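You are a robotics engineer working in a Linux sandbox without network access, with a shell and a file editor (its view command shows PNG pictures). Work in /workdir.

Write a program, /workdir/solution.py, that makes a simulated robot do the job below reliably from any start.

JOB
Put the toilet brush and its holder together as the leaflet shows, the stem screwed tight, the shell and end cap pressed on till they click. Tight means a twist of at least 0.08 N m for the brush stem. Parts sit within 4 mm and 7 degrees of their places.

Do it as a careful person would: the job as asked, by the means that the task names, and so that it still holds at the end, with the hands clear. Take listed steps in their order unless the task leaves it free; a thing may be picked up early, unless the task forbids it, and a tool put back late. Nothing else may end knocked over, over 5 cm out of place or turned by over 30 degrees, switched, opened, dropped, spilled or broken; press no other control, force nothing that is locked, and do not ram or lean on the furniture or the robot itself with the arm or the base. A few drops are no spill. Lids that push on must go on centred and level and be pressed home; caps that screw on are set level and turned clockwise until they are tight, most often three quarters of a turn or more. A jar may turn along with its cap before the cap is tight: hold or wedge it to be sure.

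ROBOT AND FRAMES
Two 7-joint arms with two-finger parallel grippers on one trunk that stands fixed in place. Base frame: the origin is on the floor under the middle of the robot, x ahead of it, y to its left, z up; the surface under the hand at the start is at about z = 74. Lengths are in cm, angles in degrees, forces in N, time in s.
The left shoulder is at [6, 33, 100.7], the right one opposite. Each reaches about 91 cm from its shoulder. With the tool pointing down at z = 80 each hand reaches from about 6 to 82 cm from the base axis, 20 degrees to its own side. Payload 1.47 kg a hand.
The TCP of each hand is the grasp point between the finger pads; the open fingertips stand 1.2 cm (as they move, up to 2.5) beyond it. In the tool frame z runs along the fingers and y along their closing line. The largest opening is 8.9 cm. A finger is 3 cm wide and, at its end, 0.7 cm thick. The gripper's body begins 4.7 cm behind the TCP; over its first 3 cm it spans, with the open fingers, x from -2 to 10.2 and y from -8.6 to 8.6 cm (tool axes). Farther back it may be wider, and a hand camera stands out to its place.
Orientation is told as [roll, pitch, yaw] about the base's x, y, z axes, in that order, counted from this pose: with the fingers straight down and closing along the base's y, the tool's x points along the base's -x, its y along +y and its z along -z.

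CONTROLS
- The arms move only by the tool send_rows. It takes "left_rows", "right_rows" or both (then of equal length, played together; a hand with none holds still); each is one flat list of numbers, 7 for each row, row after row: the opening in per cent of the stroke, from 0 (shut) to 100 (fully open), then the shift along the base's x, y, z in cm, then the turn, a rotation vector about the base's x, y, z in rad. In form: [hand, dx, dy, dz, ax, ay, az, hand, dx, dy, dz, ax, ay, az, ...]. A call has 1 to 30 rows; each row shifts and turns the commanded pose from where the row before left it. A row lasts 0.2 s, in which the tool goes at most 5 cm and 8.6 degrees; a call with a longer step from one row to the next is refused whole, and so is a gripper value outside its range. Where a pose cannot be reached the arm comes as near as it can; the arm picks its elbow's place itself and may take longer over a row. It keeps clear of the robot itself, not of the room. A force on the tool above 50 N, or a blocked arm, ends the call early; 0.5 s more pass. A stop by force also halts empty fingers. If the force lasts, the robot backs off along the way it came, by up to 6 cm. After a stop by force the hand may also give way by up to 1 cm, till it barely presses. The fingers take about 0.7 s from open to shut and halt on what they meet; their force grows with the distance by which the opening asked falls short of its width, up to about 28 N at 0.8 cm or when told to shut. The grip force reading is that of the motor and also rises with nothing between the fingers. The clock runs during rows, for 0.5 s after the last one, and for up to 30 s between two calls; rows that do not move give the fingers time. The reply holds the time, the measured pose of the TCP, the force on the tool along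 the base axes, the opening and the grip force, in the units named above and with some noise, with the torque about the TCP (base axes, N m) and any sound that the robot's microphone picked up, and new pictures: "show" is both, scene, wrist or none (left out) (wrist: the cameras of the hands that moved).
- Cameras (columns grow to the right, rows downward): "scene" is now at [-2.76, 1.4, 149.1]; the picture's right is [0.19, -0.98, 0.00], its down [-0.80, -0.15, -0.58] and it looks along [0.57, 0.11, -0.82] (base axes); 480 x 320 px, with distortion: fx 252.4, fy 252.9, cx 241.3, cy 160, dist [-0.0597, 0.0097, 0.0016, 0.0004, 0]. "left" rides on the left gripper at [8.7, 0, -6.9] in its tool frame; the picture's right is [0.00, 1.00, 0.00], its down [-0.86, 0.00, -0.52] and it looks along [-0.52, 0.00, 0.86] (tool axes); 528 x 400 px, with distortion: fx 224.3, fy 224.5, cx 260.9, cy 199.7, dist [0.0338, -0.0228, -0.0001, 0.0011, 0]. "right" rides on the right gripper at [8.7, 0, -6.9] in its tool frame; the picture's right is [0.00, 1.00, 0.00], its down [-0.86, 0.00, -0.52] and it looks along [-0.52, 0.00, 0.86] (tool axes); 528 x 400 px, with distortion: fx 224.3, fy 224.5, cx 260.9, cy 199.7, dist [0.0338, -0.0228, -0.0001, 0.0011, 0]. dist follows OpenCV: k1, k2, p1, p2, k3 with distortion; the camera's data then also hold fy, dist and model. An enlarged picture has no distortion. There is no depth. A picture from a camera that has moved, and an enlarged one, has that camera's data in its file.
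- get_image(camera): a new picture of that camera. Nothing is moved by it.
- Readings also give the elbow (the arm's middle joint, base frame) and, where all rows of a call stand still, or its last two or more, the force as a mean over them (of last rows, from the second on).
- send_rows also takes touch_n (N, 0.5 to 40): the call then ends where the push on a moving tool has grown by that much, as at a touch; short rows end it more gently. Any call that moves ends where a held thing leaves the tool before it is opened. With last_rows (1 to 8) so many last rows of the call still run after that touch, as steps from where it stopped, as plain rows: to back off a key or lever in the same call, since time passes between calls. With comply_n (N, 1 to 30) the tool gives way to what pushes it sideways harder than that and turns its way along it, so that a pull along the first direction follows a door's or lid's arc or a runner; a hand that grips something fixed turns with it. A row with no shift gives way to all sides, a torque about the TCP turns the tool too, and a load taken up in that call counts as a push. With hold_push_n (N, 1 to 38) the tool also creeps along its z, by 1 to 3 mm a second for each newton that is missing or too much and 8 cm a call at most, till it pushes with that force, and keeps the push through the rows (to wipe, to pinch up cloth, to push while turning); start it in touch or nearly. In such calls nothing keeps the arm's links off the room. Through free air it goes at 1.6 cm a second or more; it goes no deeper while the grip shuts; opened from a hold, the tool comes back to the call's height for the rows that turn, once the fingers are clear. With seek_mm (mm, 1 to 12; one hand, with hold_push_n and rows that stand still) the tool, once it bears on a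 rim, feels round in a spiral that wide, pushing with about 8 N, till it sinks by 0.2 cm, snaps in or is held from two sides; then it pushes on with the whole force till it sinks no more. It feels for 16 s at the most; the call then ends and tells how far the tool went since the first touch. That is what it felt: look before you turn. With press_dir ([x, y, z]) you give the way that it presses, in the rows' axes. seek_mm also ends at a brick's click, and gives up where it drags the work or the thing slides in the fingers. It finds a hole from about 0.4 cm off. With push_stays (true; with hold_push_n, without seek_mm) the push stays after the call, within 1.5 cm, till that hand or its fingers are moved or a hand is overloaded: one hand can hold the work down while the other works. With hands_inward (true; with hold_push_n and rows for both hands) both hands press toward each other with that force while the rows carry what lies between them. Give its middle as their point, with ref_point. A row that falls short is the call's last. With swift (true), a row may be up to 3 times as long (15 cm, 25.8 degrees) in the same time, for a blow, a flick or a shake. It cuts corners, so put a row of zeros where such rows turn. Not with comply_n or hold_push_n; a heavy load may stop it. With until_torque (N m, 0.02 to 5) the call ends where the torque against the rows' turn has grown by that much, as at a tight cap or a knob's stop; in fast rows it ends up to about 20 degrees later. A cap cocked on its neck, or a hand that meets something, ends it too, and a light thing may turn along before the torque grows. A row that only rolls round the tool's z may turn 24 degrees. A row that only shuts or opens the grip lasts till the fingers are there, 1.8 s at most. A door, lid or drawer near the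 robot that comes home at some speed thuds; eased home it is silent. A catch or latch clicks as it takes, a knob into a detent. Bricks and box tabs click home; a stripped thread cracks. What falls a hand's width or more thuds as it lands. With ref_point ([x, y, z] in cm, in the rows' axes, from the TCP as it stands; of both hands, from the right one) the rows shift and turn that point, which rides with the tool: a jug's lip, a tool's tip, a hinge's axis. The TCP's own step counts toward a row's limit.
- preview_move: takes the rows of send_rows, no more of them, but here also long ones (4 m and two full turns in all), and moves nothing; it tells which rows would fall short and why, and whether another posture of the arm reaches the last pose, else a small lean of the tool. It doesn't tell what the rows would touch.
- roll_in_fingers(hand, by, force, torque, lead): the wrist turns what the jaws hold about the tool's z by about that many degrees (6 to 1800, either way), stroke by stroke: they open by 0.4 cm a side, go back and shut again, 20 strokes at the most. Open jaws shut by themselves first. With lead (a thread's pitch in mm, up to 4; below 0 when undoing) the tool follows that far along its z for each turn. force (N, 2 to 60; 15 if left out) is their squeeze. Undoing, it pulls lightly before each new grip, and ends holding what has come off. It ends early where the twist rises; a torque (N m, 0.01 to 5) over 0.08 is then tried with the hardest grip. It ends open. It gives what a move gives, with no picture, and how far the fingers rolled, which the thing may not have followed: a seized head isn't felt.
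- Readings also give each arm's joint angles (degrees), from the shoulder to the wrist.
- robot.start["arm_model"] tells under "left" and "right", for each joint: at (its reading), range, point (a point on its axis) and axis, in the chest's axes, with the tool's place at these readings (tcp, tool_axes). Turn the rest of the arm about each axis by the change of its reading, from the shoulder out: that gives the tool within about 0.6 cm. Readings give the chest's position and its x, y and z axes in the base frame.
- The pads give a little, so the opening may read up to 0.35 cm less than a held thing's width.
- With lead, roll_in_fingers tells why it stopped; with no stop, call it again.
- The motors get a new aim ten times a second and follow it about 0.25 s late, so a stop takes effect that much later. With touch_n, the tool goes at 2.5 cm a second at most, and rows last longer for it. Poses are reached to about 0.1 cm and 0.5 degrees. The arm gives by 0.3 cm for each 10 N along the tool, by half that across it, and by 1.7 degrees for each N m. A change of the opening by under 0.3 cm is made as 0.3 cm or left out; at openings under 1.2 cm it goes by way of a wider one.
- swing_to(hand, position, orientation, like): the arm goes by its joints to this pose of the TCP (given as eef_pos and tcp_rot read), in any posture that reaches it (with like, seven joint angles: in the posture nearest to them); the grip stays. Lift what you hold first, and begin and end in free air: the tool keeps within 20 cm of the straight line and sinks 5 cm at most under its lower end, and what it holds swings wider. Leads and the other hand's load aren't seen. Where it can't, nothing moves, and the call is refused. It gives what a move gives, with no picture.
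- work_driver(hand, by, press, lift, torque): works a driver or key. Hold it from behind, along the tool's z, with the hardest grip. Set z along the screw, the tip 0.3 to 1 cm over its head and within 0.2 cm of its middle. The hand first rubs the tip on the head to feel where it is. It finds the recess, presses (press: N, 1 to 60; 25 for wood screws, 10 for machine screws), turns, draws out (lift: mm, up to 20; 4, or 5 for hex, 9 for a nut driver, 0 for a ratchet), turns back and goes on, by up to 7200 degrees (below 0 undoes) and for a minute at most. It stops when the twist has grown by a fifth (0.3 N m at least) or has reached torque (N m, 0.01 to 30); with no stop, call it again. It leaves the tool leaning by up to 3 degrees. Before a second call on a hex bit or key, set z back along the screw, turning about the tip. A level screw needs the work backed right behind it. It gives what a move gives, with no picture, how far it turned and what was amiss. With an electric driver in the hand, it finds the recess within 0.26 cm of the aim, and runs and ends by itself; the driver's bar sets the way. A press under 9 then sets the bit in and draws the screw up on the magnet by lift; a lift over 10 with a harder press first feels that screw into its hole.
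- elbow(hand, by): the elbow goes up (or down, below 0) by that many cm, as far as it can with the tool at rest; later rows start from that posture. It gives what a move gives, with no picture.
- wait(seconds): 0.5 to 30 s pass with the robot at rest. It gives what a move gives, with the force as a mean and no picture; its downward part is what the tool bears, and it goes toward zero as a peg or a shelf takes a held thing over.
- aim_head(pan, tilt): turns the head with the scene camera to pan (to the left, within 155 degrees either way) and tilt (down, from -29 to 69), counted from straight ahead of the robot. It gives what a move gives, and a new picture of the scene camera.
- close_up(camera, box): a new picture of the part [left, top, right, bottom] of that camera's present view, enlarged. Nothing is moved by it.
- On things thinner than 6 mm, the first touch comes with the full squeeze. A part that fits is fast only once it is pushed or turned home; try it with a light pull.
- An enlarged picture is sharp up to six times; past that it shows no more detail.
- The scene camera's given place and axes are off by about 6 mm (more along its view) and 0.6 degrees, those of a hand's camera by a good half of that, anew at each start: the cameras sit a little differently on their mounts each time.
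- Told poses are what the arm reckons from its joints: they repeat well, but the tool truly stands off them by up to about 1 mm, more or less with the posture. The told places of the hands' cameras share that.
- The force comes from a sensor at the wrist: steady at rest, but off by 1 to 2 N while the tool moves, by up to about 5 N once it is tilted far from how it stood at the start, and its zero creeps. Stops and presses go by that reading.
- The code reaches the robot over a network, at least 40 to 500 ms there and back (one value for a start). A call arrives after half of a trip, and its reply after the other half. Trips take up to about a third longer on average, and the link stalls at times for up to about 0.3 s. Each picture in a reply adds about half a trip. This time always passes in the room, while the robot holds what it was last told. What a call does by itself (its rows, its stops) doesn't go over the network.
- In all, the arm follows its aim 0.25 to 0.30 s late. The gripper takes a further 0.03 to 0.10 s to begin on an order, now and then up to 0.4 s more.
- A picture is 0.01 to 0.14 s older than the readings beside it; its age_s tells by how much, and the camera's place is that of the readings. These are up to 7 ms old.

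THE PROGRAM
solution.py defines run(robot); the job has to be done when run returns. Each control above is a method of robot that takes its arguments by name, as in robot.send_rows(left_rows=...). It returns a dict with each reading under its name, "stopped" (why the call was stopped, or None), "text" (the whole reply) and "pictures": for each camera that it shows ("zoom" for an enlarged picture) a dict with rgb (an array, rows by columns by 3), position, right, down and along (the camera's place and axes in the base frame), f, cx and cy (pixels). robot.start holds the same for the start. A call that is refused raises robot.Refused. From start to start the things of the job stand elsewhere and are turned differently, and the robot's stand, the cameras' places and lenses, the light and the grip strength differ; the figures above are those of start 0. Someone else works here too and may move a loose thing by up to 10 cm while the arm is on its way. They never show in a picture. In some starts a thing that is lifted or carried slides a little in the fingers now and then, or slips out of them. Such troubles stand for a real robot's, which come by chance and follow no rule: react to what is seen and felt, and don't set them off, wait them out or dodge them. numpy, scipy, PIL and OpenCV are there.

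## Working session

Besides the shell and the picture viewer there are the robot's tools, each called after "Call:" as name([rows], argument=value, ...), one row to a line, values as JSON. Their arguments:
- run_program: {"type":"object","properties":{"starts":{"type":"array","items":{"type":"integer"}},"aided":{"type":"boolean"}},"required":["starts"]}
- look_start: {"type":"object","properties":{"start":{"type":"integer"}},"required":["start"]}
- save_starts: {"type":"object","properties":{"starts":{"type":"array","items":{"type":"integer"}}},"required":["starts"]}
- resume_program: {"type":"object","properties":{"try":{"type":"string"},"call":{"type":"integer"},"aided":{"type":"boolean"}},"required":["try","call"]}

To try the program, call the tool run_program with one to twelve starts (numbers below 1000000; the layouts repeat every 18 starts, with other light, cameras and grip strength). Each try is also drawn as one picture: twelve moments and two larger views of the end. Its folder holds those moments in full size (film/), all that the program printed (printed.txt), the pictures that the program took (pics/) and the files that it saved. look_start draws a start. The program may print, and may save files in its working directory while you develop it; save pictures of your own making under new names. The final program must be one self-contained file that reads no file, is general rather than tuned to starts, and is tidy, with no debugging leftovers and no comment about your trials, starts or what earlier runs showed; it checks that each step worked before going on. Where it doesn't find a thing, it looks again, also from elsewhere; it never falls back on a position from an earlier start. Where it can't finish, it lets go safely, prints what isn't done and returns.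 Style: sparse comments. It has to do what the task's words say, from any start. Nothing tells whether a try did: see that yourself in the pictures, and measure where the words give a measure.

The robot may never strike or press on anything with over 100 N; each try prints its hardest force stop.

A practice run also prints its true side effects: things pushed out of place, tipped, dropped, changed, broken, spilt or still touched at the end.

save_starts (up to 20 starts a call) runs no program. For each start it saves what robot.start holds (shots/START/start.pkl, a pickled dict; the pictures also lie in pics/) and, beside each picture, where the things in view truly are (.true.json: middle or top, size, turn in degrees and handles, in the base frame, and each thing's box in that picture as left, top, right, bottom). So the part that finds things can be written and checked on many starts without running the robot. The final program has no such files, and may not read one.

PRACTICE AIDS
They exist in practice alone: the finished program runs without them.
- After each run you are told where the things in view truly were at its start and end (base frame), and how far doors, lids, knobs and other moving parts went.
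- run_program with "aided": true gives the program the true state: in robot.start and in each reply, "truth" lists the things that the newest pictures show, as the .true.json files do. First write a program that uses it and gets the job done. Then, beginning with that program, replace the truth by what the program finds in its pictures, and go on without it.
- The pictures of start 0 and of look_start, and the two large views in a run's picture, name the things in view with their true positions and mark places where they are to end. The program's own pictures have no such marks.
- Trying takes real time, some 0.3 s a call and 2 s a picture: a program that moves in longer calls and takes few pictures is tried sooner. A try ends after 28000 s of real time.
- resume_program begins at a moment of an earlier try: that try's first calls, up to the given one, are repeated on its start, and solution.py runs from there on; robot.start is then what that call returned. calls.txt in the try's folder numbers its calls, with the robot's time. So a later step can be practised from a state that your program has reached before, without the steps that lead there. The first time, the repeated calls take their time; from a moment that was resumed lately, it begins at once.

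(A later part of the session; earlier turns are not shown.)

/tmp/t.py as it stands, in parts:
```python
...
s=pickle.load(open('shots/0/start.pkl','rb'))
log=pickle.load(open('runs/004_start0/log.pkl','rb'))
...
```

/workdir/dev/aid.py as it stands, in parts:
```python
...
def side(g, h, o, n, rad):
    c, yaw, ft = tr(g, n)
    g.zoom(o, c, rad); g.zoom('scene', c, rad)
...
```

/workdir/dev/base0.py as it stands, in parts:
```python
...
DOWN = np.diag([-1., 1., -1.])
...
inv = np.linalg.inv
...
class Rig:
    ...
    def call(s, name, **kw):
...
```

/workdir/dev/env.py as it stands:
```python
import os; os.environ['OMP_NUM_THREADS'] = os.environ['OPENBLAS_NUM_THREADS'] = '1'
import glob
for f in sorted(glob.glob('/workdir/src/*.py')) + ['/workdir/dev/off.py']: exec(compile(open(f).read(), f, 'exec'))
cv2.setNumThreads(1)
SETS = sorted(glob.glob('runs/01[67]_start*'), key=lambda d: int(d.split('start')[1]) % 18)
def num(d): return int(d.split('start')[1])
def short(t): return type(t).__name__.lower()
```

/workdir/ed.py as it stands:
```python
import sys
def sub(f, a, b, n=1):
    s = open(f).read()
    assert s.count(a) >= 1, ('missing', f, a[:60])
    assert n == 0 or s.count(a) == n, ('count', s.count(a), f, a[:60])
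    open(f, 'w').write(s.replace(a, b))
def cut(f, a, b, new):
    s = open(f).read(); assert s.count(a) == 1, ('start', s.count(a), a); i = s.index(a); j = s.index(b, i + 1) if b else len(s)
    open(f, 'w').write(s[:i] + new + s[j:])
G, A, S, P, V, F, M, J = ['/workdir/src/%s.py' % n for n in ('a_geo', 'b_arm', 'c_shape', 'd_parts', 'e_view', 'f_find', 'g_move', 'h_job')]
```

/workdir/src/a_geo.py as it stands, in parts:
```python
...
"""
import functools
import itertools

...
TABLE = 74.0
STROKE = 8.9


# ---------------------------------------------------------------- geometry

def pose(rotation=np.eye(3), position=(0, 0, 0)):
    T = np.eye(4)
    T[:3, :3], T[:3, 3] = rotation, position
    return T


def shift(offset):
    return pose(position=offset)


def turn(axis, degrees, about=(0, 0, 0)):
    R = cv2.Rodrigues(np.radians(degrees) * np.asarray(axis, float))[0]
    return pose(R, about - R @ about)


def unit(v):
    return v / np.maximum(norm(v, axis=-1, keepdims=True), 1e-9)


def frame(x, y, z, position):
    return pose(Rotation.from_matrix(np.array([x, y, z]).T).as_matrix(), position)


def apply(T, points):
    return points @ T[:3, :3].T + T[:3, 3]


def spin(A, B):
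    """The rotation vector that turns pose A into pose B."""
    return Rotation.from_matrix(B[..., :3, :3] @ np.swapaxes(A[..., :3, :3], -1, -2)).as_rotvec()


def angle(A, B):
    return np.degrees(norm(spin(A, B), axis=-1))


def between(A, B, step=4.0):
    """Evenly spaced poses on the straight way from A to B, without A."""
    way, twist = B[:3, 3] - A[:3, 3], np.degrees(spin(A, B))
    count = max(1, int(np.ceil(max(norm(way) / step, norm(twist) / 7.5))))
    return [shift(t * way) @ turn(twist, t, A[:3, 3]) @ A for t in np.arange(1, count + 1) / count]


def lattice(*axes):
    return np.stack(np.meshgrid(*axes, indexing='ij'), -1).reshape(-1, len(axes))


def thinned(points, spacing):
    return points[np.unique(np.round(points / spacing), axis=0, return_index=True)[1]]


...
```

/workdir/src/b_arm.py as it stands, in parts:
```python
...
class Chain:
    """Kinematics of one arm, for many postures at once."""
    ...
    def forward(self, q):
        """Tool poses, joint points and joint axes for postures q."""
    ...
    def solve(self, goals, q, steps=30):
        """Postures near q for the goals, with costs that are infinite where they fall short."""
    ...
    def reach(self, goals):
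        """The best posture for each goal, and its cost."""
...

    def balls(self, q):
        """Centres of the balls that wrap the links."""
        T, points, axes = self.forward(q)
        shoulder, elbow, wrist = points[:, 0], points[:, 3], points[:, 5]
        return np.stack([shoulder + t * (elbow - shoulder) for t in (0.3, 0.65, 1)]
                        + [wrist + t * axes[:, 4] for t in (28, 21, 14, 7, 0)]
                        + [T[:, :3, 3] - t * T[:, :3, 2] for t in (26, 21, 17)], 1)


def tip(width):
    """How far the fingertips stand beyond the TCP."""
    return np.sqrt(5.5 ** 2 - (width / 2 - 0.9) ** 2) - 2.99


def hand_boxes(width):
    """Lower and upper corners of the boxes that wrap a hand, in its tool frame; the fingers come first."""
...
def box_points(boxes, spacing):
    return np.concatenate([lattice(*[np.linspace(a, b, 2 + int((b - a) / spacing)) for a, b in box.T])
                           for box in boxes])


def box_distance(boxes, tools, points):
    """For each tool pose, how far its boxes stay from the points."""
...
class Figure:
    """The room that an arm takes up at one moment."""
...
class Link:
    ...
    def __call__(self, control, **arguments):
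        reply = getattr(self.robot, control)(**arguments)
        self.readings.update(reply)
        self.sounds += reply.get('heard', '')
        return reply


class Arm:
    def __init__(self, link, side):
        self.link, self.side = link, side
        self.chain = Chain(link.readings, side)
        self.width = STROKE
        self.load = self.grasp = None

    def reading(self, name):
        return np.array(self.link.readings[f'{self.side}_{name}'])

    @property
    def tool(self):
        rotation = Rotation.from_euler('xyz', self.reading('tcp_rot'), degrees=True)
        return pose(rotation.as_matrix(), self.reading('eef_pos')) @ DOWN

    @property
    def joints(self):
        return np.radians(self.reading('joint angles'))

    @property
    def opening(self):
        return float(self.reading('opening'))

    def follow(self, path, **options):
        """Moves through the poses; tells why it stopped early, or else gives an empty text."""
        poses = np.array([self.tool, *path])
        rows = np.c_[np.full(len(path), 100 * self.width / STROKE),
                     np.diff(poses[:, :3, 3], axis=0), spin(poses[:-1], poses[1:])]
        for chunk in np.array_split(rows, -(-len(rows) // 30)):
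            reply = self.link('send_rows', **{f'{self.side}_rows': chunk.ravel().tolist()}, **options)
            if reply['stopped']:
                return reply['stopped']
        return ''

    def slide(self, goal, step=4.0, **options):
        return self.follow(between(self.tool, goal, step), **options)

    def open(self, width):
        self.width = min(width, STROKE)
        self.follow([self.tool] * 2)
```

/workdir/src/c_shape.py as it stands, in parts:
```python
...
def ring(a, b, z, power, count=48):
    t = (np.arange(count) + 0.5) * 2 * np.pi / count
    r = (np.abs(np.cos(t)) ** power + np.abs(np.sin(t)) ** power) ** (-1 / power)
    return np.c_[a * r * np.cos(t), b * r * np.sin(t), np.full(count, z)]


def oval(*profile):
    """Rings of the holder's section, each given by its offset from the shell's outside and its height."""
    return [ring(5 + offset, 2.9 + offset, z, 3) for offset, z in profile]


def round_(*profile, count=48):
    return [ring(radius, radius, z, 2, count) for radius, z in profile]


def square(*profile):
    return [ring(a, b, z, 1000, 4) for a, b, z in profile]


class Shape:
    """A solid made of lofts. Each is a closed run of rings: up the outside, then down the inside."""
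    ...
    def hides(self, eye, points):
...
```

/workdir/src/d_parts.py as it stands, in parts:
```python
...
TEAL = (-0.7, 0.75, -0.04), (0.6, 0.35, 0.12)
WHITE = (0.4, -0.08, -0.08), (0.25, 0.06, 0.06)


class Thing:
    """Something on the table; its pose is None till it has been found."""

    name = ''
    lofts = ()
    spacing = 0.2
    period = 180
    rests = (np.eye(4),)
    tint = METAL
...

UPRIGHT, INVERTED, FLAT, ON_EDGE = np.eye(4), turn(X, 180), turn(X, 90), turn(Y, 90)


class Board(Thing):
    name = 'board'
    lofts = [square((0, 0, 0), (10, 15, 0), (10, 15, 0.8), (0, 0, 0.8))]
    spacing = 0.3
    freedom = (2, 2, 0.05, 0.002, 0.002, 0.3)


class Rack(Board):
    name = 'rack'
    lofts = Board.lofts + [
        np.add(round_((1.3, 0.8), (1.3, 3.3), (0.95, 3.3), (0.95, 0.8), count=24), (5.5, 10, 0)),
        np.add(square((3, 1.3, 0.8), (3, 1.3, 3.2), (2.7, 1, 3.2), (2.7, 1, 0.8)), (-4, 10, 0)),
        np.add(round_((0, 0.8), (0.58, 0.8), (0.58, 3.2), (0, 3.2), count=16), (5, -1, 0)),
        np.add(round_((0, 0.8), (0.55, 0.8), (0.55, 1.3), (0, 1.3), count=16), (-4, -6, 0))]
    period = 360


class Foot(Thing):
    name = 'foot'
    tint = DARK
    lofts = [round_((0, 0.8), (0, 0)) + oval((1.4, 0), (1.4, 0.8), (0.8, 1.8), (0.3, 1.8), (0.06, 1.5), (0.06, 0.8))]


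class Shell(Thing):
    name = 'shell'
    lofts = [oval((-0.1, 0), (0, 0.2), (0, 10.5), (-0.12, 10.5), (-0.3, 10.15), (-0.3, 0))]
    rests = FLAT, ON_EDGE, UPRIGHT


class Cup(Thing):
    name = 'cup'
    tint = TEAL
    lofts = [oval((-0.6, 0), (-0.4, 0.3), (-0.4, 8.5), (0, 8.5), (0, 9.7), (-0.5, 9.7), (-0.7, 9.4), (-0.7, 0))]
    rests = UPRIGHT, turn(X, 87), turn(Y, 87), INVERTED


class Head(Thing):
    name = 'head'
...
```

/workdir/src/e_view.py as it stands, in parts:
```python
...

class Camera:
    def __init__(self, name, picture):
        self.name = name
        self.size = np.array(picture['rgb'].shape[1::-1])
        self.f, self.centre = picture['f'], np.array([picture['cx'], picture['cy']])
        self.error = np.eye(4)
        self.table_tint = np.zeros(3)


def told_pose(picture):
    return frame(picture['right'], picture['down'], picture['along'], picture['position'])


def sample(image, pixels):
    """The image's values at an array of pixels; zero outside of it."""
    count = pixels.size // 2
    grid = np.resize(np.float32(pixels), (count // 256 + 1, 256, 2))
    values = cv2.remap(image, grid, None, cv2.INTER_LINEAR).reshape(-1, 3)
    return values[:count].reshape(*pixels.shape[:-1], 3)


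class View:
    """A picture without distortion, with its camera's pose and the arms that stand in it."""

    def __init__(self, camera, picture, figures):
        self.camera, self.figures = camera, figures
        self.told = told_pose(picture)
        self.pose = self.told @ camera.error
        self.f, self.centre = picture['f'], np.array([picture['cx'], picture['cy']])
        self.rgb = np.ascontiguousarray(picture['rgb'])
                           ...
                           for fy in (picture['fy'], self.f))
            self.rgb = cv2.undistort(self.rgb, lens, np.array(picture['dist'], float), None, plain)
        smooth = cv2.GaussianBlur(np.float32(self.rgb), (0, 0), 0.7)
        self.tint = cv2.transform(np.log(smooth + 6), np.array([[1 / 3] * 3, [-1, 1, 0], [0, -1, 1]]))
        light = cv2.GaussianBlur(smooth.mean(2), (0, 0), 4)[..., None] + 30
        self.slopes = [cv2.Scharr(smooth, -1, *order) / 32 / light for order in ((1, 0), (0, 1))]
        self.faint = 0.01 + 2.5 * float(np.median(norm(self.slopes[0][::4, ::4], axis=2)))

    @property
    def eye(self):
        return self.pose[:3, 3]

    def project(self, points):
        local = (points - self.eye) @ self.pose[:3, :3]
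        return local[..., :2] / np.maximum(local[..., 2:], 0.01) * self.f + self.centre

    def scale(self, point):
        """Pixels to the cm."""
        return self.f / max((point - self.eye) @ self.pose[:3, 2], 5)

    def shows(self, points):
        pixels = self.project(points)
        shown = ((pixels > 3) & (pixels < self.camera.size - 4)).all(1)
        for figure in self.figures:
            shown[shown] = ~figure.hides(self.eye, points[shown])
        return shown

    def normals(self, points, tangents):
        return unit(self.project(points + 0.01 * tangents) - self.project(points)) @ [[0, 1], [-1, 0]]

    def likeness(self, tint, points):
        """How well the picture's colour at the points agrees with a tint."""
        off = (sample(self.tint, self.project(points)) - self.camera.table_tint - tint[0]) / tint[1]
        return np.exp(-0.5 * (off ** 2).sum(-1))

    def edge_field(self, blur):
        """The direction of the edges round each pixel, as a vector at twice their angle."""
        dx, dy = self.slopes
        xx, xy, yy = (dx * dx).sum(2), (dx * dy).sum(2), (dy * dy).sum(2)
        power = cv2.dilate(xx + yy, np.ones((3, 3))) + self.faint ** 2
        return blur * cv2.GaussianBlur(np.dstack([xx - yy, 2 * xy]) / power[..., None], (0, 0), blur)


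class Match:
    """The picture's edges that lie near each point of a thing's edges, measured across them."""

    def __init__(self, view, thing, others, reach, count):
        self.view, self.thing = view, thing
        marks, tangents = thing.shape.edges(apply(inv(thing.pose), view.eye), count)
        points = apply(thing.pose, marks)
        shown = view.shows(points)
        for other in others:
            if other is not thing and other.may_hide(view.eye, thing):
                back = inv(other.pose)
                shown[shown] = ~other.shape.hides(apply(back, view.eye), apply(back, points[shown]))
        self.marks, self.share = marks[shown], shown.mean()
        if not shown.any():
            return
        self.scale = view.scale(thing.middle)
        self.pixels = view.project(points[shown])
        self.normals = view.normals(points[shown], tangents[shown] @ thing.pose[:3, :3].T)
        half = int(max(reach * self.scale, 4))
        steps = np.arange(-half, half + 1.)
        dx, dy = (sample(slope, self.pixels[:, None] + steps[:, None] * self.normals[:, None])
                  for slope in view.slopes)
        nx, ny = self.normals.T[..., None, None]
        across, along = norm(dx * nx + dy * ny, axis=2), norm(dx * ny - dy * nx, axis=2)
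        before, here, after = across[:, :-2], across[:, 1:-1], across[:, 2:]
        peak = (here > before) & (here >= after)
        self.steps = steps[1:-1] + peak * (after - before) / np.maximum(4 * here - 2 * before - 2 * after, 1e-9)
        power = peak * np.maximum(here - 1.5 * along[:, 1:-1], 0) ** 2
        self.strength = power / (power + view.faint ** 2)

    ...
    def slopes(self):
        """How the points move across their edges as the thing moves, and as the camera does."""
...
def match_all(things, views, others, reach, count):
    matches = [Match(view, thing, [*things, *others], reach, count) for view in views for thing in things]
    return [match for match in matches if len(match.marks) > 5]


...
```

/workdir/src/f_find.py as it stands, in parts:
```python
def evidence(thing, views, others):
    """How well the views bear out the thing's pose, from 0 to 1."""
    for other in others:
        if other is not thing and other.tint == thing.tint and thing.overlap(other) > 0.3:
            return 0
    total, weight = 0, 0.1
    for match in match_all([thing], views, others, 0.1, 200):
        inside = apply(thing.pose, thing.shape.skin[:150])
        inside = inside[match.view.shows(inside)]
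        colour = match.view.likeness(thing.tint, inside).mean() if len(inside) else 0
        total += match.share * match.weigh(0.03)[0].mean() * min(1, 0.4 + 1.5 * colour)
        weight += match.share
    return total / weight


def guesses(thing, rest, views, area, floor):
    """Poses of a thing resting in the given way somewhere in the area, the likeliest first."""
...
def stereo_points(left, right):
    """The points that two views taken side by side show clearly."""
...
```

```bash
cd /workdir && python - <<'E'
from ed import *
sub('ed.py', "G, A, S, P, V, F, M, J = ['/workdir/src/%s.py' % n for n in ('a_geo', 'b_arm', 'c_shape', 'd_parts', 'e_view', 'f_find', 'g_move', 'h_job')]",
 "G, A, S, C, P, V, F, W, M, L, J = ['/workdir/src/%s.py' % n for n in ('a_geo', 'b_arm', 'c_shape', 'bb_grasp', 'd_parts', 'e_view', 'f_find', 'g_scene', 'h_move', 'i_plan', 'j_job')]")

sub(G, '''STROKE = 8.9

''', '''STROKE = 8.9


class Setback(Exception):
    """A step did not go as it should."""

''')
sub(G, '''def between(A''', '''def distance(A, B):
    return norm(B[..., :3, 3] - A[..., :3, 3], axis=-1)


def lean(T):
    return np.degrees(np.arccos(np.clip(T[2, 2], -1, 1)))


def heading(T):
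    return np.degrees(np.arctan2(T[1, 0] - T[0, 1], T[0, 0] + T[1, 1]))


def between(A''')
sub(G, '''    return points @ T[:3, :3].T + T[:3, 3]
''', '''    return points @ T[:3, :3].T + T[:3, 3]


def sweep(poses, points):
    return points @ poses[:, :3, :3].transpose(0, 2, 1) + poses[:, None, :3, 3]
''')

cut(A, 'class Arm:', None, '''class Arm:
    """One arm. With a part as its load, grasp is how it was taken and hold where it now sits in the tool's frame."""

    def __init__(self, link, side):
        self.link, self.side = link, side
        self.chain = Chain(link.readings, side)
        self.width = STROKE
        self.load = self.grasp = self.hold = None

    def reading(self, name):
        return np.array(self.link.readings[f'{self.side}_{name}'])

    @property
    def tool(self):
        rotation = Rotation.from_euler('xyz', self.reading('tcp_rot'), degrees=True)
        return pose(rotation.as_matrix(), self.reading('eef_pos')) @ DOWN

    @property
    def joints(self):
        return np.radians(self.reading('joint angles'))

    @property
    def opening(self):
        return float(self.reading('opening'))

    def act(self, control, **arguments):
        """Tells why the call stopped early, or else gives an empty text."""
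        stopped = self.link(control, **arguments)['stopped'] or ''
        if self.load:
            self.load.pose = self.tool @ self.hold
            if self.opening < max(0.15, self.grasp.width - 1.1):
                self.load = None
                raise Setback('it slipped out of the fingers')
        return stopped

    def follow(self, path, **options):
        poses = np.array([self.tool, *path])
        rows = np.c_[np.full(len(path), 100 * self.width / STROKE),
                     np.diff(poses[:, :3, 3], axis=0), spin(poses[:-1], poses[1:])]
        for chunk in np.array_split(rows, -(-len(rows) // 30)):
            if stopped := self.act('send_rows', **{f'{self.side}_rows': chunk.ravel().tolist()}, **options):
                return stopped
        return ''

    def stay(self, rows, **options):
        return self.follow([self.tool] * rows, **options)

    def slide(self, goal, step=2.0, **options):
        """Goes straight to the goal, and on again where only the grip was in doubt."""
        for _ in range(3):
            stopped = self.follow(between(self.tool, goal, step) + [goal], **options)
            if 'left the tool' not in stopped:
                break
            self.stay(3)
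        return stopped

    def feel(self, goal, force=6):
        """Goes toward the goal till it touches something twice in the same place; tells how far short that is."""
        for _ in range(4):
            before = self.tool
            if not self.slide(goal, 0.45, touch_n=force) or min(distance(self.tool, T) for T in (before, goal)) < 0.4:
                break
        return distance(self.tool, goal)

    def push(self, force, rows=5, **options):
        return self.stay(rows, hold_push_n=force, press_dir=[0, 0, -1], **options)

    def swing(self, goal, posture):
        orientation = Rotation.from_matrix((goal @ DOWN)[:3, :3]).as_euler('xyz', degrees=True)
        self.act('swing_to', hand=self.side, position=goal[:3, 3].tolist(), orientation=orientation.tolist(),
                 like=np.degrees(posture).tolist())

    def open(self, width=STROKE):
        self.load = None
        if width != self.width:
            self.width = width
            self.stay(2)

    def shut_on(self, part, grasp, hold):
        self.open(0)
        if not max(0.15, grasp.width - 0.45) < self.opening < grasp.width + 0.45:
            self.open(grasp.opening)
            raise Setback('the fingers did not get hold of it')
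        self.load, self.grasp, self.hold = part, grasp, hold
        part.pose = self.tool @ hold
''')
sub(A, '''        reply = getattr(self.robot, control)(**arguments)
''', '''        try:
            reply = getattr(self.robot, control)(**arguments)
        except self.robot.Refused as refusal:
            raise Setback(f'{control} was refused: {refusal}') from refusal
''')

from importlib import reload
import ed; reload(ed)
from ed import *
open(C, 'w').write('''

# ---------------------------------------------------------------- grasps

class Grasp:
    """A pose of the tool in a part's frame. Only one that seats may put the part in its place."""

    def __init__(self, tool, width, cost, seats):
        self.tool, self.width, self.cost, self.seats = tool, width, cost, seats
        self.opening = width + 2.2
        self.approach = [tool @ shift(-gap * Z) for gap in (6, 3, 0)]
        self.raising = []

    @property
    def boxes(self):
        return np.r_[hand_boxes(self.width + 0.2)[:2], hand_boxes(self.opening)]


class Hook(Grasp):
    """For a lying tube, too wide for the hand: one finger raises its mouth, then both pinch its upper wall."""

    def __init__(self, mouth, length, wall, roll, seats):
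        wrist = DOWN @ turn(Z, roll)
        super().__init__(mouth @ shift((2.9 - wall / 2) * Y) @ wrist, wall, 0.5, seats)
        self.opening = 3.6

        def tool(rise, gap=0, back=0):
            rim = apply(turn(X, -rise, (0, -2.9, -length)), (3 - wall) * Y)
            return mouth @ shift(rim) @ turn(X, -40) @ shift((0, self.opening / 2 - gap, back)) @ wrist

        self.approach = [tool(0, 0.7, back) for back in (6, 3, 0)]
        self.raising = [tool(rise) for rise in range(0, 34, 3)]


def hooks(mouth, length, wall, seats):
    return [Hook(mouth, length, wall, roll, seats) for roll in (0, 180)]


def pinches(height, width, tilts, yaws=(0,), seats=False, cost=0):
    """Grasps across a part's axis at that height: with the middle of the pads, their end or one of their corners."""
    spots = (0, 1.6, 0), (0, 0.7, 0.3), (0.9, 0.55, 0.8), (-0.9, 0.55, 0.8)
    tilts = sorted({sign * tilt for tilt in tilts for sign in (1, -1)} - {-180})
    return [Grasp(shift(height * Z) @ turn(Z, yaw) @ turn(Y, tilt) @ DOWN @ shift((across, 0, depth - tip(width))),
                  width, cost + weakness + seats * abs(tilt) / 50, seats)
            for tilt, yaw, (across, depth, weakness) in itertools.product(tilts, yaws, spots)
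            if tilt % 180 or not across]
''')

cut(P, 'class Thing:', None, '''UPRIGHT, INVERTED, FLAT, ON_EDGE = np.eye(4), turn(X, 180), turn(X, 90), turn(Y, 90)
# How far a fit may shift a thing along x, y and z, and turn it about them.
LOOSE, LEVEL, MOUNTED = (2, 2, 1, 0.2, 0.2, 0.3), (2, 2, 0.05, 0.002, 0.002, 0.3), (1, 1, 0.1, 0.01, 0.01, 0.1)
TILTS = 0, 20, 45, 70, 90


class Thing:
    """Something on the table; its pose is None till it has been found."""

    name = ''
    lofts = ()
    spacing = 0.2
    period = 180
    rests = (UPRIGHT,)
    reversible = False
    tint = METAL
    freedom = LEVEL

    def __init__(self):
        self.shape = Shape(*self.lofts, spacing=self.spacing)
        self.pose = None

    @property
    def middle(self):
        return apply(self.pose, self.shape.middle)

    @property
    def top(self):
        return apply(self.pose, self.shape.box[1] * Z)

    @property
    def skin(self):
        return apply(self.pose, self.shape.skin)

    def reverse(self):
        self.pose = self.pose @ turn(Y, 180, self.shape.middle)

    def overlap(self, other):
        return (other.shape.tree.query(apply(inv(other.pose), self.skin[:100]))[0] < 0.4).mean()

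    def may_hide(self, eye, other):
        ray = other.middle - eye
        t = np.clip((self.middle - eye) @ ray / (ray @ ray), 0, 1)
        return norm(eye + t * ray - self.middle) < self.shape.radius + t * other.shape.radius


class Leaflet(Thing):
    name = 'leaflet'
    lofts = [square((0, 0, 0), (21, 9.65, 0)) + list(square((21, 0.2, 26.4), (0, 0, 26.4)) + 5.3 * Y)]
    spacing = 0.6
    period = 360
    tint = CREAM


class Board(Thing):
    name = 'board'
    lofts = [square((0, 0, 0), (10, 15, 0), (10, 15, 0.8), (0, 0, 0.8))]
    spacing = 0.3


class Rack(Board):
    name = 'rack'
    lofts = Board.lofts + [
        np.add(round_((1.3, 0.8), (1.3, 3.3), (0.95, 3.3), (0.95, 0.8), count=24), (5.5, 10, 0)),
        np.add(square((3, 1.3, 0.8), (3, 1.3, 3.2), (2.7, 1, 3.2), (2.7, 1, 0.8)), (-4, 10, 0)),
        np.add(round_((0, 0.8), (0.58, 0.8), (0.58, 3.2), (0, 3.2), count=16), (5, -1, 0)),
        np.add(round_((0, 0.8), (0.55, 0.8), (0.55, 1.3), (0, 1.3), count=16), (-4, -6, 0))]
    period = 360


class Foot(Thing):
    name = 'foot'
    tint = DARK
    lofts = [round_((0, 0.8), (0, 0)) + oval((1.4, 0), (1.4, 0.8), (0.8, 1.8), (0.3, 1.8), (0.06, 1.5), (0.06, 0.8))]


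class Part(Thing):
    """A thing whose place is on its mate's axis, at a level above the mate's bottom.

    It has entered once it is within catch of that level, and goes home under a push of so many newtons.
    For a press, the fingertips stand on its top with the given opening and yaws.
    """

    freedom = LOOSE
    grasps = ()
    mate, level, catch, push = '', 0, 0.35, 8
    press = 0, (0,)
    clicks = False

    def __init__(self):
        super().__init__()
        self.turns = np.array([turn(Z, yaw) for yaw in np.arange(0, 360, self.period or 22.5)])
        self.grasps = [grasp for grasp in sorted(self.grasps, key=lambda grasp: grasp.cost)
                       if grasp.raising or box_distance(grasp.boxes, grasp.approach, self.shape.skin).min() > 0.05]
        self.fast = False


class Shell(Part):
    name = 'shell'
    lofts = [oval((-0.1, 0), (0, 0.2), (0, 10.5), (-0.12, 10.5), (-0.3, 10.15), (-0.3, 0))]
    rests = FLAT, ON_EDGE, UPRIGHT
    reversible = True
    grasps = (hooks(shift(10.5 * Z), 10.5, 0.3, True) + hooks(DOWN, 10.5, 0.3, False)
              + pinches(8.8, 5.8, (0, 20, 45), seats=True) + pinches(2.5, 5.8, (90, 135, 180)))
    mate, level, push = 'foot', 0.8, 12
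    press = 6.8, (45, -45)
    clicks = True


class Cup(Part):
    name = 'cup'
    tint = TEAL
    lofts = [oval((-0.6, 0), (-0.4, 0.3), (-0.4, 8.5), (0, 8.5), (0, 9.7), (-0.5, 9.7), (-0.7, 9.4), (-0.7, 0))]
    rests = UPRIGHT, turn(X, 87), turn(Y, 87), INVERTED
    reversible = True
    grasps = (hooks(shift(9.7 * Z), 9.7, 0.7, False) + pinches(9.35, 5.8, (0, 20, 45), seats=True)
              + pinches(2.5, 5, (90, 135, 180)))
    mate, level = 'shell', 2
    press = 4.5, (0,)


class Head(Part):
    name = 'head'
    tint = DARK
    lofts = [[ring(a, b, z, 4) for a, b, z in ((0, 0, 0), (2.3, 0.3, 0), (2.48, 0.45, 0.3), (2.48, 0.45, 7.1))]
             + round_((0.7, 9), (0.7, 12.8), (0.28, 12.8), (0.28, 13.75), (0.2, 13.9), (0, 13.9))]
    rests = UPRIGHT, FLAT
    grasps = pinches(11.4, 1.4, TILTS, (0, 45, 90, 135), seats=True)
    mate, level = 'cup', 0.4


class Guard(Part):
    name = 'guard'
    tint = WHITE
    lofts = [oval((-1, 0), (-0.8, 0.25), (-0.8, 0.65), (0, 0.65), (0, 1.05))
             + round_((1.5, 1.05), (1.5, 2.35), (0.82, 2.35), (0.82, 0.25), (1, 0))]
    rests = UPRIGHT, INVERTED
    grasps = pinches(1.95, 3, (0, 20, 45), (0, 45, 90, 135), seats=True) + pinches(0.6, 5.8, (135, 160, 180))
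    mate, level = 'cup', 9.05
    press = 1.8, (0, 90)


class Stem(Part):
    name = 'stem'
    lofts = [round_((0, 0), (0.79, 0), (0.79, 6.7), (1.1, 6.7), (1.1, 7), (0.6, 7), (0.6, 16.25), (0.45, 16.5),
                    (0, 16.5), count=32)]
    period = 0
    rests = UPRIGHT, FLAT
    grasps = (pinches(15.2, 1.2, (0,), seats=True) + pinches(9.3, 1.2, (70, 90, 110))
              + pinches(4.6, 1.58, (45, 70, 90, 110, 135), cost=0.2))
    mate, level, catch, push = 'head', 12.8, 0.7, 0


class Grip(Part):
    name = 'grip'
    tint = TEAL
    lofts = [round_((0.78, 0), (1.18, 0), (1.18, 8.5), (0.78, 8.5), (0.64, 8.35), (0.64, 0.15), count=32)]
    period = 0
    rests = UPRIGHT, FLAT
    grasps = pinches(6.8, 2.36, TILTS, seats=True) + pinches(1.7, 2.36, (90, 135, 180))
    mate, level, catch, push = 'stem', 7, 9.3, 22
    press = 1.45, (0,)


class Cap(Part):
    name = 'cap'
    tint = WHITE
    lofts = [round_((0.8, 0), (1.25, 0), (1.25, 1.5), (0.8, 2), (0, 2), (0, 1), (0.62, 1), (0.62, 0.2), count=32)]
    spacing = 0.1
    period = 0
    rests = UPRIGHT, INVERTED, FLAT
    reversible = True
    grasps = (pinches(1.05, 2.5, TILTS, seats=True) + pinches(1.65, 2.5, (0,), seats=True, cost=1)
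              + pinches(0.1, 2.5, (180,)))
    mate, level, catch, push = 'stem', 15.5, 0.6, 20
    clicks = True
''')
sub(P, '''WHITE = (0.4, -0.08, -0.08), (0.25, 0.06, 0.06)


''', '''WHITE = (0.4, -0.08, -0.08), (0.25, 0.06, 0.06)
CREAM = (0.2, -0.13, -0.17), (0.4, 0.07, 0.07)

''')

cut(V, 'class Camera:', 'def sample(', '''def told_pose(picture):
    return frame(picture['right'], picture['down'], picture['along'], picture['position'])


class Camera:
    """A camera with its told mount, on a hand or on the base, and the error found in that."""

    def __init__(self, name, picture, arm=None):
        self.name, self.arm = name, arm
        self.mount = inv(arm.tool) @ told_pose(picture) if arm else told_pose(picture)
        self.size = np.array(picture['rgb'].shape[1::-1])
        self.f, self.centre = picture['f'], np.array([picture['cx'], picture['cy']])
        self.error = np.eye(4)
        self.table_tint = np.zeros(3)


''')
cut(V, 'class View:', '    @property\n    def eye', '''class Sight:
    """What a camera has before it at one moment, with the arms that stand in its way."""

    def __init__(self, camera, figures):
        self.camera, self.figures = camera, figures
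        self.pose = (camera.arm.tool @ camera.mount if camera.arm else camera.mount) @ camera.error
        self.f, self.centre = camera.f, camera.centre

''')
sub(V, '''        return shown

    def normals(''', '''        return shown

    def shows_of(self, thing, others, points):
        """Which of a thing's points are in sight past the others."""
        shown = self.shows(points)
        for other in others:
            if other is not thing and other.may_hide(self.eye, thing):
                back = inv(other.pose)
                shown[shown] = ~other.shape.hides(apply(back, self.eye), apply(back, points[shown]))
        return shown


class View(Sight):
    """A picture, freed of its distortion."""

    def __init__(self, camera, picture, figures):
        super().__init__(camera, figures)
        self.told = told_pose(picture)
        self.pose = self.told @ camera.error
        self.f, self.centre = picture['f'], np.array([picture['cx'], picture['cy']])
        self.rgb = np.ascontiguousarray(picture['rgb'])
        if 'dist' in picture:
            lens, plain = (np.array([[self.f, 0, self.centre[0]], [0, fy, self.centre[1]], [0, 0, 1]])
                           for fy in (picture['fy'], self.f))
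            self.rgb = cv2.undistort(self.rgb, lens, np.array(picture['dist'], float), None, plain)
        smooth = cv2.GaussianBlur(np.float32(self.rgb), (0, 0), 0.7)
        self.tint = cv2.transform(np.log(smooth + 6), np.array([[1 / 3] * 3, [-1, 1, 0], [0, -1, 1]]))
        light = cv2.GaussianBlur(smooth.mean(2), (0, 0), 4)[..., None] + 30
        self.slopes = [cv2.Scharr(smooth, -1, *order) / 32 / light for order in ((1, 0), (0, 1))]
        self.faint = 0.01 + 2.5 * float(np.median(norm(self.slopes[0][::4, ::4], axis=2)))

    def is_blank(self, points):
        """Which points fall where the picture has no edge nearby."""
        power = cv2.dilate(np.hypot(*self.slopes), np.ones((5, 5)))
        return self.shows(points) & (norm(sample(power, self.project(points)), axis=1) < 1.5 * self.faint)

    def normals(''')
cut(V, '''        shown = view.shows(points)
        for other in others:''', '        self.marks, self.share', '''        shown = view.shows_of(thing, others, points)
''')
sub(V, "Match(view, thing, [*things, *others], reach, count)", "Match(view, thing, others, reach, count)")
cut(F, '''    for other in others:
        if other is not thing and other.tint''', '    total, weight', '')
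sub(F, 'inside[match.view.shows(inside)]', 'inside[match.view.shows_of(thing, others, inside)]')
E
cat > src/g_scene.py <<'E'


class Scene:
    """What the cameras have told of the things on the table."""

    def __init__(self, link, arms):
        self.link, self.arms = link, arms
        self.cameras = {arm: Camera(arm.side, link.readings['pictures'][arm.side], arm) for arm in arms}
        self.cameras[None] = Camera('scene', link('aim_head', pan=15, tilt=52)['pictures']['scene'])
        self.things = {kind.name: kind() for kind in
                       (Rack, Board, Cup, Foot, Guard, Grip, Leaflet, Cap, Head, Shell, Stem)}
        self.mounted = [self.things['foot']]
        self.clutter = np.zeros((0, 3))

    @property
    def found(self):
        return [thing for thing in self.things.values() if thing.pose is not None]

    @property
    def figures(self):
        return [Figure(arm) for arm in self.arms]

    def partner(self, arm):
        return self.arms[arm is self.arms[0]]

    def floor(self, points):
        """The height of the table or the board under the points."""
        heights = np.full(points.shape[:-1], TABLE)
        for board in self.found:
            if isinstance(board, Board):
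                inside = np.abs(apply(inv(board.pose), points)) < board.shape.box[1] + 0.2
                heights[inside[..., :2].all(-1)] = TABLE + 0.8
        return heights

    def picture(self, arm):
        camera = self.cameras[arm]
        return View(camera, self.link('get_image', camera=camera.name)['pictures'][camera.name], self.figures)

    def look(self, points, arms=None):
        """Enlarged pictures of the points from each camera that has them in sight."""
        views, figures = [], self.figures
        for camera in map(self.cameras.get, arms or self.cameras):
            sight = Sight(camera, figures)
            pixels = sight.project(points[sight.shows(points)])
            if len(pixels) < 0.2 * len(points):
                continue
            low, high = pixels.min(0), pixels.max(0)
            span = high - low + 2.5 * sight.scale(points.mean(0))
            half = np.clip((span / camera.size).max(), 1 / 6, 0.99) * camera.size / 2
            centre = np.clip((low + high) / 2, half, camera.size - half)
            reply = self.link('close_up', camera=camera.name, box=np.r_[centre - half, centre + half].tolist())
            views.append(View(camera, reply['pictures']['zoom'], figures))
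        return views

    def overview(self, arms=None):
        strips = [lattice(np.linspace(20, 76, 8), np.linspace(y - 22, y + 22, 8), (TABLE, TABLE + 8))
                  for y in (-20, 13, 46)]
        return [view for strip in strips for view in self.look(strip, arms)]

    def take_stock(self, pairs):
        """Finds the things, the errors of the cameras and the clutter from pairs of views taken side by side."""
        views = [first for first, _ in pairs] + self.overview([None])
        every = views + [second for _, second in pairs]
        table = lattice(np.arange(30, 60), np.arange(0, 30), [TABLE])
        for camera in self.cameras.values():
            tints = [sample(view.tint, view.project(table))[view.shows(table)]
                     for view in views if view.camera is camera]
            camera.table_tint = np.median(np.concatenate(tints), 0)
        for thing in self.things.values():
            self.search(thing, views)
            if thing.name in ('cup', 'grip', 'stem'):
                known = [thing for thing in self.found if thing.name != 'leaflet']
                fit(known, every, self.found, (0.6, 0.3, 0.15, 0.05), 120, calibrate=True)
        self.map_clutter(pairs, every)

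    def map_clutter(self, pairs, views):
        points = np.concatenate([stereo_points(*pair) for pair in pairs])
        points = points[points[:, 2] > TABLE + 2]
        known = cKDTree(np.concatenate([thing.skin for thing in self.found]))
        points = points[known.query(points, distance_upper_bound=3)[0] > 2.5]
        points = points[sum(view.is_blank(points) for view in views) < 2]
        points = thinned(points[cKDTree(points).query_ball_point(points, 1.5, return_length=True) > 15], 0.8)
        columns = np.concatenate([points - drop * Z for drop in range(30)])
        self.clutter = thinned(columns[columns[:, 2] > TABLE], 1)

    def search(self, thing, views, area=((15, 88), (-45, 70))):
        """Looks for the thing all over the area; its pose stays as it was where nothing like it shows."""
        others = [other for other in self.found if other is not thing
                  and not (thing in self.mounted and other in self.mounted)]
        rests, floor = thing.rests, self.floor
        if thing.freedom is not LOOSE:
            rests, floor = [UPRIGHT], lambda _: TABLE + getattr(thing, 'level', 0)
        best, chosen = 0.3, thing.pose
        for rest in rests:
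            for thing.pose in itertools.islice(guesses(thing, rest, views, area, floor), 4):
                fit([thing], views, others, (0.5, 0.25, 0.1, 0.04), 100)
                score = evidence(thing, views, others)
                if score > best and not any(other.tint is thing.tint and thing.overlap(other) > 0.3 for other in others):
                    best, chosen = score, thing.pose
            if best > 0.55:
                break
        thing.pose = chosen
        return best > 0.3

    def measure(self, things, views, arm=None):
        """Fits the things, as that arm's camera has them; tells which of them the views do not bear out."""
        before = [thing.pose for thing in things]
        fit(things, views, self.found, anchor=self.cameras[arm] if arm else None)
        missing = []
        for thing, earlier in zip(things, before):
            if evidence(thing, views, self.found) < 0.3:
                thing.pose = earlier
                missing.append(thing)
        return missing

    def inspect(self, part, arm=None):
        """Looks closely at a loose part, and at which way round it is; tells whether it is there."""
        views = self.look(part.skin[:200])
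        if part.reversible:
            ways = []
            for _ in range(2):
                fit([part], views, self.found)
                ways.append((evidence(part, views, self.found), part.pose))
                part.reverse()
            part.pose = max(ways, key=lambda way: way[0])[1]
        return not self.measure([part], views, arm)

    def seat(self, part):
        """The part's place in the holder, turned as near to the part as its symmetry allows."""
        mate = self.things[part.mate].pose
        twist = heading(part.pose) - heading(mate)
        if part.period:
            twist = part.period * round(twist / part.period)
        return shift(apply(mate, part.level * Z)) @ turn(Z, heading(mate) + twist)

    @property
    def summit(self):
        """The mounted thing that reaches highest: the next part has to pass its top."""
        return max(self.mounted, key=lambda thing: thing.top[2])

    def entry(self, part, height):
        return pose(self.seat(part)[:3, :3], self.summit.top + height * Z)

    def rise(self, part):
        return part.pose[2, 3] - self.seat(part)[2, 3]

    def is_in_place(self, part, rise):
        seat = self.seat(part)
        return norm((part.pose - seat)[:2, 3]) < 0.33 and angle(seat, part.pose) < 6.5 and -0.3 < self.rise(part) < rise
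E
cat > src/h_move.py <<'E'


# ---------------------------------------------------------------- planning

class Room:
    """What one arm has to keep clear of, as things stand."""

    def __init__(self, scene, arm, ignore=None, alone=False):
        self.arm, self.chain, self.floor = arm, arm.chain, scene.floor
        partner = Figure(scene.partner(arm))
        points = [scene.clutter, np.zeros((1, 3))]
        for thing in scene.found:
            if thing not in (ignore, arm.load):
                points.append(thing.skin[thing.shape.skin[:, 2] > 0.9] if isinstance(thing, Board) else thing.skin)
        if not alone:
            points.append(apply(partner.tool, box_points(partner.boxes, 1)))
        self.balls = None if alone else partner.balls
        self.points = np.concatenate(points)
        self.tree = cKDTree(self.points)

    def floor_gap(self, points):
        return (points[..., 2] - self.floor(points)).min(1)

    def link_gap(self, q):
        balls = self.chain.balls(q)
        gap = np.minimum(self.tree.query(balls, distance_upper_bound=12)[0], balls[..., 2] - TABLE) - Chain.RADII
        return gap.min(1) if self.balls is None else np.minimum(gap.min(1), ball_gap(balls, self.balls[None]))

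    def rate(self, ways, boxes):
        """For each run of tool poses, a cost that is infinite where it can't be done, and the posture to begin in."""
        ways = np.array(ways)
        costs, postures = np.zeros(len(ways)), np.zeros((len(ways), 7))
        corners = box_points(boxes, 2.5)
        bulk = boxes + (boxes[:, 0, 2] < -3)[:, None, None] * [[-0.4], [0.4]]
        for tools in ways.transpose(1, 0, 2, 3):
            costs[(self.floor_gap(sweep(tools, corners)) < 0.12) | (self.chain.stretch(tools) > 4)] = np.inf
            live = np.isfinite(costs)
            gap = box_distance(bulk, tools[live], self.points)
            costs[live] = np.maximum(costs[live], np.where(gap > 0.08, np.maximum(0, 1.5 - gap), np.inf))
        live = np.flatnonzero(np.isfinite(costs))
        if len(live):
            q, strain = self.chain.reach(ways[live, -1])
            for tools in ways[live].transpose(1, 0, 2, 3)[::-1]:
                q, cost = self.chain.solve(tools, q, 10)
                gap = self.link_gap(q)
                strain = np.maximum(strain, np.where((gap > 0.3) & (cost < 2.2), cost + np.maximum(0, 2 - gap), np.inf))
            costs[live], postures[live] = costs[live] + strain, q
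        return costs, postures

    def gaps(self, tools, q):
        """How far the arm, as it is now with its load, stays from everything at each of the poses."""
        boxes = hand_boxes(self.arm.opening)
        gaps = [box_distance(boxes, tools, self.points), self.floor_gap(sweep(tools, box_points(boxes, 5))),
                self.link_gap(q) + 1]
        if self.arm.load:
            load = sweep(tools @ self.arm.hold, self.arm.load.shape.skin[:150])
            gaps += [self.tree.query(load, distance_upper_bound=4)[0].min(1) - 0.4, self.floor_gap(load)]
        return np.min(gaps, 0)

    def routes(self, goal, posture):
        """Ways to the goal that rise, cross and sink, each with its last high pose and the postures along it."""
        start, chain = self.arm.tool, self.chain
        t = np.linspace(0, 1, 7)[:, None]
        postures = (1 - t) * chain.solve([start], self.arm.joints[None])[0] + t * posture
        keys = chain.forward(postures)[0]
        keys[[0, -1]] = start, goal
        line = (1 - t) * start[:3, 3] + t * goal[:3, 3]
        inward = unit((chain.points[0] - line) * [1, 1, 0])
        for bow, rise in itertools.product((0, 9, 18, -9), (0, 4, 9, 15, 22, 30)):
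            keys[:, :3, 3] = line + bow * np.sin(np.pi * t) * inward
            keys[:, 2, 3] = line[:, 2].max() + rise
            for _ in range(3):
                keys[:, :3, 3] += np.clip(chain.stretch(keys), 0, 0.3 * np.minimum(
                    distance(keys, start), distance(keys, goal)))[:, None] * inward
            path, seeds = [start], [postures[0]]
            for key, seed in zip([keys[0], *keys, keys[-1], goal], postures[[0, *range(7), 6, 6]]):
                crest = len(path)
                path += between(path[-1], key, 3)
                seeds += [seed] * (len(path) - crest)
            q, cost = chain.solve(path, np.array(seeds), 14)
            if np.isfinite(cost[3:]).all() and np.abs(np.diff(q, axis=0)).max() < 0.7:
                yield np.array(path), crest, q

    def travel(self, goal, posture):
        """Takes the arm to the goal through free air."""
        best, least = None, np.inf
        for path, crest, q in self.routes(goal, posture):
            gaps = self.gaps(path, q)
            wanted = np.minimum(*[min(gaps[end], 2) + 0.15 * distance(path, path[end]) for end in (0, -1)])
            risk = (np.maximum(0, np.minimum(wanted, 3.5) - gaps) ** 2).sum()
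            if gaps.min() > min(0.2, gaps[0] - 0.2) and risk + 0.01 * len(path) < least:
                best, least = (path, crest, q), risk + 0.01 * len(path)
                if risk < 0.05:
                    break
        if best is None:
            raise Setback('there is no free way for the arm')
        path, crest, q = best
        stopped = self.arm.follow(path[1:crest])
        if not stopped:
            self.take_posture(path[crest - 1], q[crest - 1])
            stopped = distance(self.arm.tool, path[crest - 1]) > 2 or self.arm.slide(goal)
        if stopped or distance(self.arm.tool, goal) > 0.8 or angle(self.arm.tool, goal) > 3:
            raise Setback('the arm did not get where it should')

    def take_posture(self, tool, posture):
        if np.abs(self.arm.joints - posture).max() > 0.4:
            q = np.linspace(self.arm.joints, posture, 12)
            if self.gaps(self.chain.forward(q)[0], q).min() > 1.5:
                with contextlib.suppress(Refusal):
                    self.arm.swing(tool, posture)
E
cat > src/i_plan.py <<'E'


Choice = collections.namedtuple('Choice', 'cost arm grasp turn posture')
Meeting = collections.namedtuple('Meeting', 'place posture taking')


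class Plan:
    """Chooses the hands and grasps that bring one part to its place."""

    HOVER = 2.5

    def __init__(self, scene, part):
        self.scene, self.part = scene, part
        self.rooms = {arm: Room(scene, arm, part, alone=True) for arm in scene.arms}
        self.seating = functools.cache(self.seating)

    def choose(self, arm, grasp, way):
        """The best of the part's symmetric turns for the tool poses that way() gives, or None."""
        costs, postures = self.rooms[arm].rate([way(T) for T in self.part.turns], grasp.boxes)
        best = costs.argmin()
        return Choice(costs[best], arm, grasp, self.part.turns[best], postures[best]) if costs[best] < np.inf else None

    def picking(self, arm, grasp):
        def way(T):
            tools = self.part.pose @ T @ (grasp.approach + grasp.raising[-1:])
            return [*tools, shift(4 * Z) @ tools[-1]]

        if grasp.raising and abs(self.part.pose[2, 1]) < 0.9:
            return None
        return self.choose(arm, grasp, way)

    def seating(self, arm, grasp):
        seat, entry = self.scene.seat(self.part), self.scene.entry(self.part, self.HOVER)
        return grasp.seats and self.choose(arm, grasp, lambda T: [
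            entry @ T @ grasp.tool, seat @ T @ grasp.tool, seat @ T @ grasp.tool @ shift(-4.5 * Z)])

    def pick(self):
        """The best way to take the part up: if it can be, in a grasp that also seats it."""
        best, least, others = None, np.inf, []
        for grasp, arm in itertools.product(self.part.grasps, self.scene.arms):
            if grasp.cost < least and (picking := self.picking(arm, grasp)):
                others.append(picking)
                seating = self.seating(arm, grasp)
                if seating and (cost := grasp.cost + picking.cost + 0.5 * seating.cost) < least:
                    best, least = picking, cost
        if best:
            return best
        others.sort(key=lambda choice: choice.cost + choice.grasp.cost)
        for passes, choice in itertools.product((1, 2), others[:12]):
            if self.passing(choice.arm, choice.grasp, passes):
                return choice
        raise Setback('no hand can take it where it lies')

    def passing(self, giver, held, passes):
        """The first of so many meetings of the hands, after which the part can be seated."""
        taker = self.scene.partner(giver)
        hand = apply(held.tool, box_points(held.boxes, 0.8))
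        for grasp in self.part.grasps:
            if grasp.raising or grasp.seats != (passes == 1):
                continue
            gaps = box_distance(grasp.boxes, (self.part.turns[:, None] @ grasp.approach).reshape(-1, 4, 4), hand)
            gaps = gaps.reshape(len(self.part.turns), -1).min(1)
            if gaps.max() > 0.12 and (self.seating(taker, grasp) or passes > 1 and self.passing(taker, grasp, 1)):
                if meeting := self.meeting(giver, held, grasp, self.part.turns[gaps > 0.7 * min(gaps.max(), 2)]):
                    return meeting
        return None

    def meeting(self, giver, held, grasp, turns):
        """Where the hands can meet, each from its own side and as low over the table as there is room."""
        taker = self.scene.partner(giver)
        across = unit(taker.chain.points[0] - giver.chain.points[0])
        options = []
        for T, roll in itertools.product(turns, range(0, 360, 45)):
            facing = Rotation.align_vectors([across], [(held.tool - T @ grasp.tool)[:3, 2]])[0]
            place = turn(Y, roll) @ pose(facing.as_matrix()) @ shift(-self.part.shape.middle)
            if (place @ held.tool)[:3, 2] @ (X - Z) > -0.1:
                options.append((place, T))
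        places, turns = np.array(options).transpose(1, 0, 2, 3)
        for height, (x, y) in itertools.product((14, 22, 30, 40), ((44, -4), (36, -10), (52, -8), (36, 6))):
            there = shift((x, y, TABLE + height)) @ places
            giving, q = self.rooms[giver].rate(there[:, None] @ [held.tool, held.tool @ shift(-6 * Z)], held.boxes)
            taking, p = self.rooms[taker].rate((there @ turns)[:, None] @ grasp.approach, grasp.boxes)
            costs = giving + taking
            costs[ball_gap(giver.chain.balls(q), taker.chain.balls(p)) < 6] = np.inf
            costs[self.rooms[giver].tree.query(sweep(there, self.part.shape.skin[:60]))[0].min(1) < 4] = np.inf
            best = costs.argmin()
            if costs[best] < 1.6 + height / 20:
                return Meeting(there[best], q[best], Choice(costs[best], taker, grasp, turns[best], p[best]))
        return None
E
python - <<'E'
from ed import *
sub(G, 'import functools\n', 'import collections\nimport contextlib\nimport functools\n')
sub(G, '''    """A step did not go as it should."""

''', '''    """A step did not go as it should."""


class Refusal(Setback):
    """The robot would not carry out a call."""

''')
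sub(A, "raise Setback(f'{control} was", "raise Refusal(f'{control} was")
sub(A, '''    def balls(self, q):''', '''    def stretch(self, tools):
        """About how far the tool poses lie beyond an easy reach."""
        return norm(tools[:, :3, 3] - 27 * tools[:, :3, 2] - self.points[1], axis=1) - 68

    def balls(self, q):''')
sub(A, '''def tip(width):''', '''def ball_gap(first, second):
    return (norm(first[:, :, None] - second[:, None], axis=3) - Chain.RADII - Chain.RADII[:, None]).min((1, 2))


def tip(width):''')
E
cat > dev/t4.py <<'E'
exec(open('dev/env.py').read())
st = pickle.load(open(SETS[0] + '/start.pkl', 'rb')); c = Chain(st, 'left')
print(np.degrees(c.low), np.degrees(c.high)); print(c.points, c.tool)
for tilt in (-45, 0, 30, 60, 90):
  for z in (76, 92, 108, 118):
    T = np.array([shift((6 + r, 33, z)) @ turn(Y, -tilt) @ DOWN @ turn(Z, 90) for r in np.arange(20, 105, 1.)])
    q, cost = c.reach(T); ok = np.flatnonzero(cost < 2.2); easy = np.flatnonzero(cost < .6)
    if len(ok): print(tilt, z, 'r', 20 + ok[[0, -1]], len(ok), 'stretch', c.stretch(T)[ok[-1]].round(1), 'easy', 20 + easy[-1:], c.stretch(T)[easy[-1:]], np.degrees(q[ok[-1]]).round())
E
python dev/t4.py
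```

```text
[-175. -116. -175.   -3. -175.  -95. -175.] [175. 118. 175. 181. 175. 178. 175.]
[[  5.97  32.99 100.71]
 [  5.97  32.99 100.71]
 [  0.46  37.47 129.14]
 [  5.1   35.35 130.37]
 [ 36.36  20.16 125.4 ]
 [ 36.36  20.16 125.4 ]
 [ 43.14  16.76 115.69]] [[ -1.     0.    -0.    43.12]
 [  0.     1.     0.    16.78]
 [  0.     0.    -1.   100.71]
 [  0.     0.     0.     1.  ]]
-45 76 r [20 52] 33 stretch 3.3 easy [51] [2.35] [  0.  72.  -0.  40.   0. 113.  90.]
-45 92 r [20 51] 32 stretch 2.9 easy [50] [1.9] [  0.  62.  -0.  32.   0. 131.  90.]
-45 108 r [20 45] 26 stretch 1.3 easy [44] [0.42] [  0.  46.  -0.  34.   0. 145.  90.]
-45 118 r [20 38] 19 stretch -0.3 easy [37] [-1.11] [  0.  32.  -0.  40.   0. 153.  90.]
0 76 r [26 72] 47 stretch 4.1 easy [71] [3.07] [ 0. 72. -0. 37.  0. 71. 90.]
0 92 r [20 70] 51 stretch 4.4 easy [69] [3.42] [ 0. 58. -0. 36.  0. 85. 90.]
0 108 r [20 63] 44 stretch 3.8 easy [62] [2.88] [ 0. 39. -0. 42.  0. 98. 90.]
0 118 r [20 56] 37 stretch 3.4 easy [55] [2.64] [  0.  29.  -0.  41.   0. 110.  90.]
30 76 r [36 83] 48 stretch 1.5 easy [82] [0.55] [ 0. 79. -1. 35.  1. 35. 90.]
30 92 r [24 83] 60 stretch 3.1 easy [82] [2.09] [ 0. 67. -0. 31.  0. 51. 90.]
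30 108 r [20 78] 59 stretch 3.5 easy [77] [2.55] [ 0. 47. -0. 41.  0. 62. 90.]
30 118 r [20 73] 54 stretch 4.1 easy [72] [3.28] [ 0. 39. -0. 38.  0. 73. 90.]
60 76 r [43 86] 44 stretch -4.4 easy [84] [-6.32] [ -0.  86.  -1.  44.  -7. -10.  98.]
60 92 r [37 89] 53 stretch -2.2 easy [80] [-11.15] [  7.  73. -14.  40.  32.   8.  71.]
60 108 r [20 88] 69 stretch -0.1 easy [87] [-1.04] [ 0. 59. -1. 40.  2. 21. 89.]
60 118 r [20 85] 66 stretch 0.9 easy [84] [0.02] [ 0. 49. -1. 40.  1. 30. 90.]
90 76 r [20 86] 65 stretch -4.0 easy [79] [-10.4] [  16.   90.  -39.   43. -158.   35.  -69.]
90 92 r [59 87] 29 stretch -7.3 easy [86] [-8.33] [ -0.  87.   0.  36.  -0. -33.  90.]
90 108 r [43 89] 47 stretch -5.5 easy [88] [-6.53] [ -0.  72.   2.  38.   1. -20.  87.]
90 118 r [22 88] 64 stretch -4.6 easy [87] [-5.53] [  0.  61.   2.  41.   6. -12.  83.]
```

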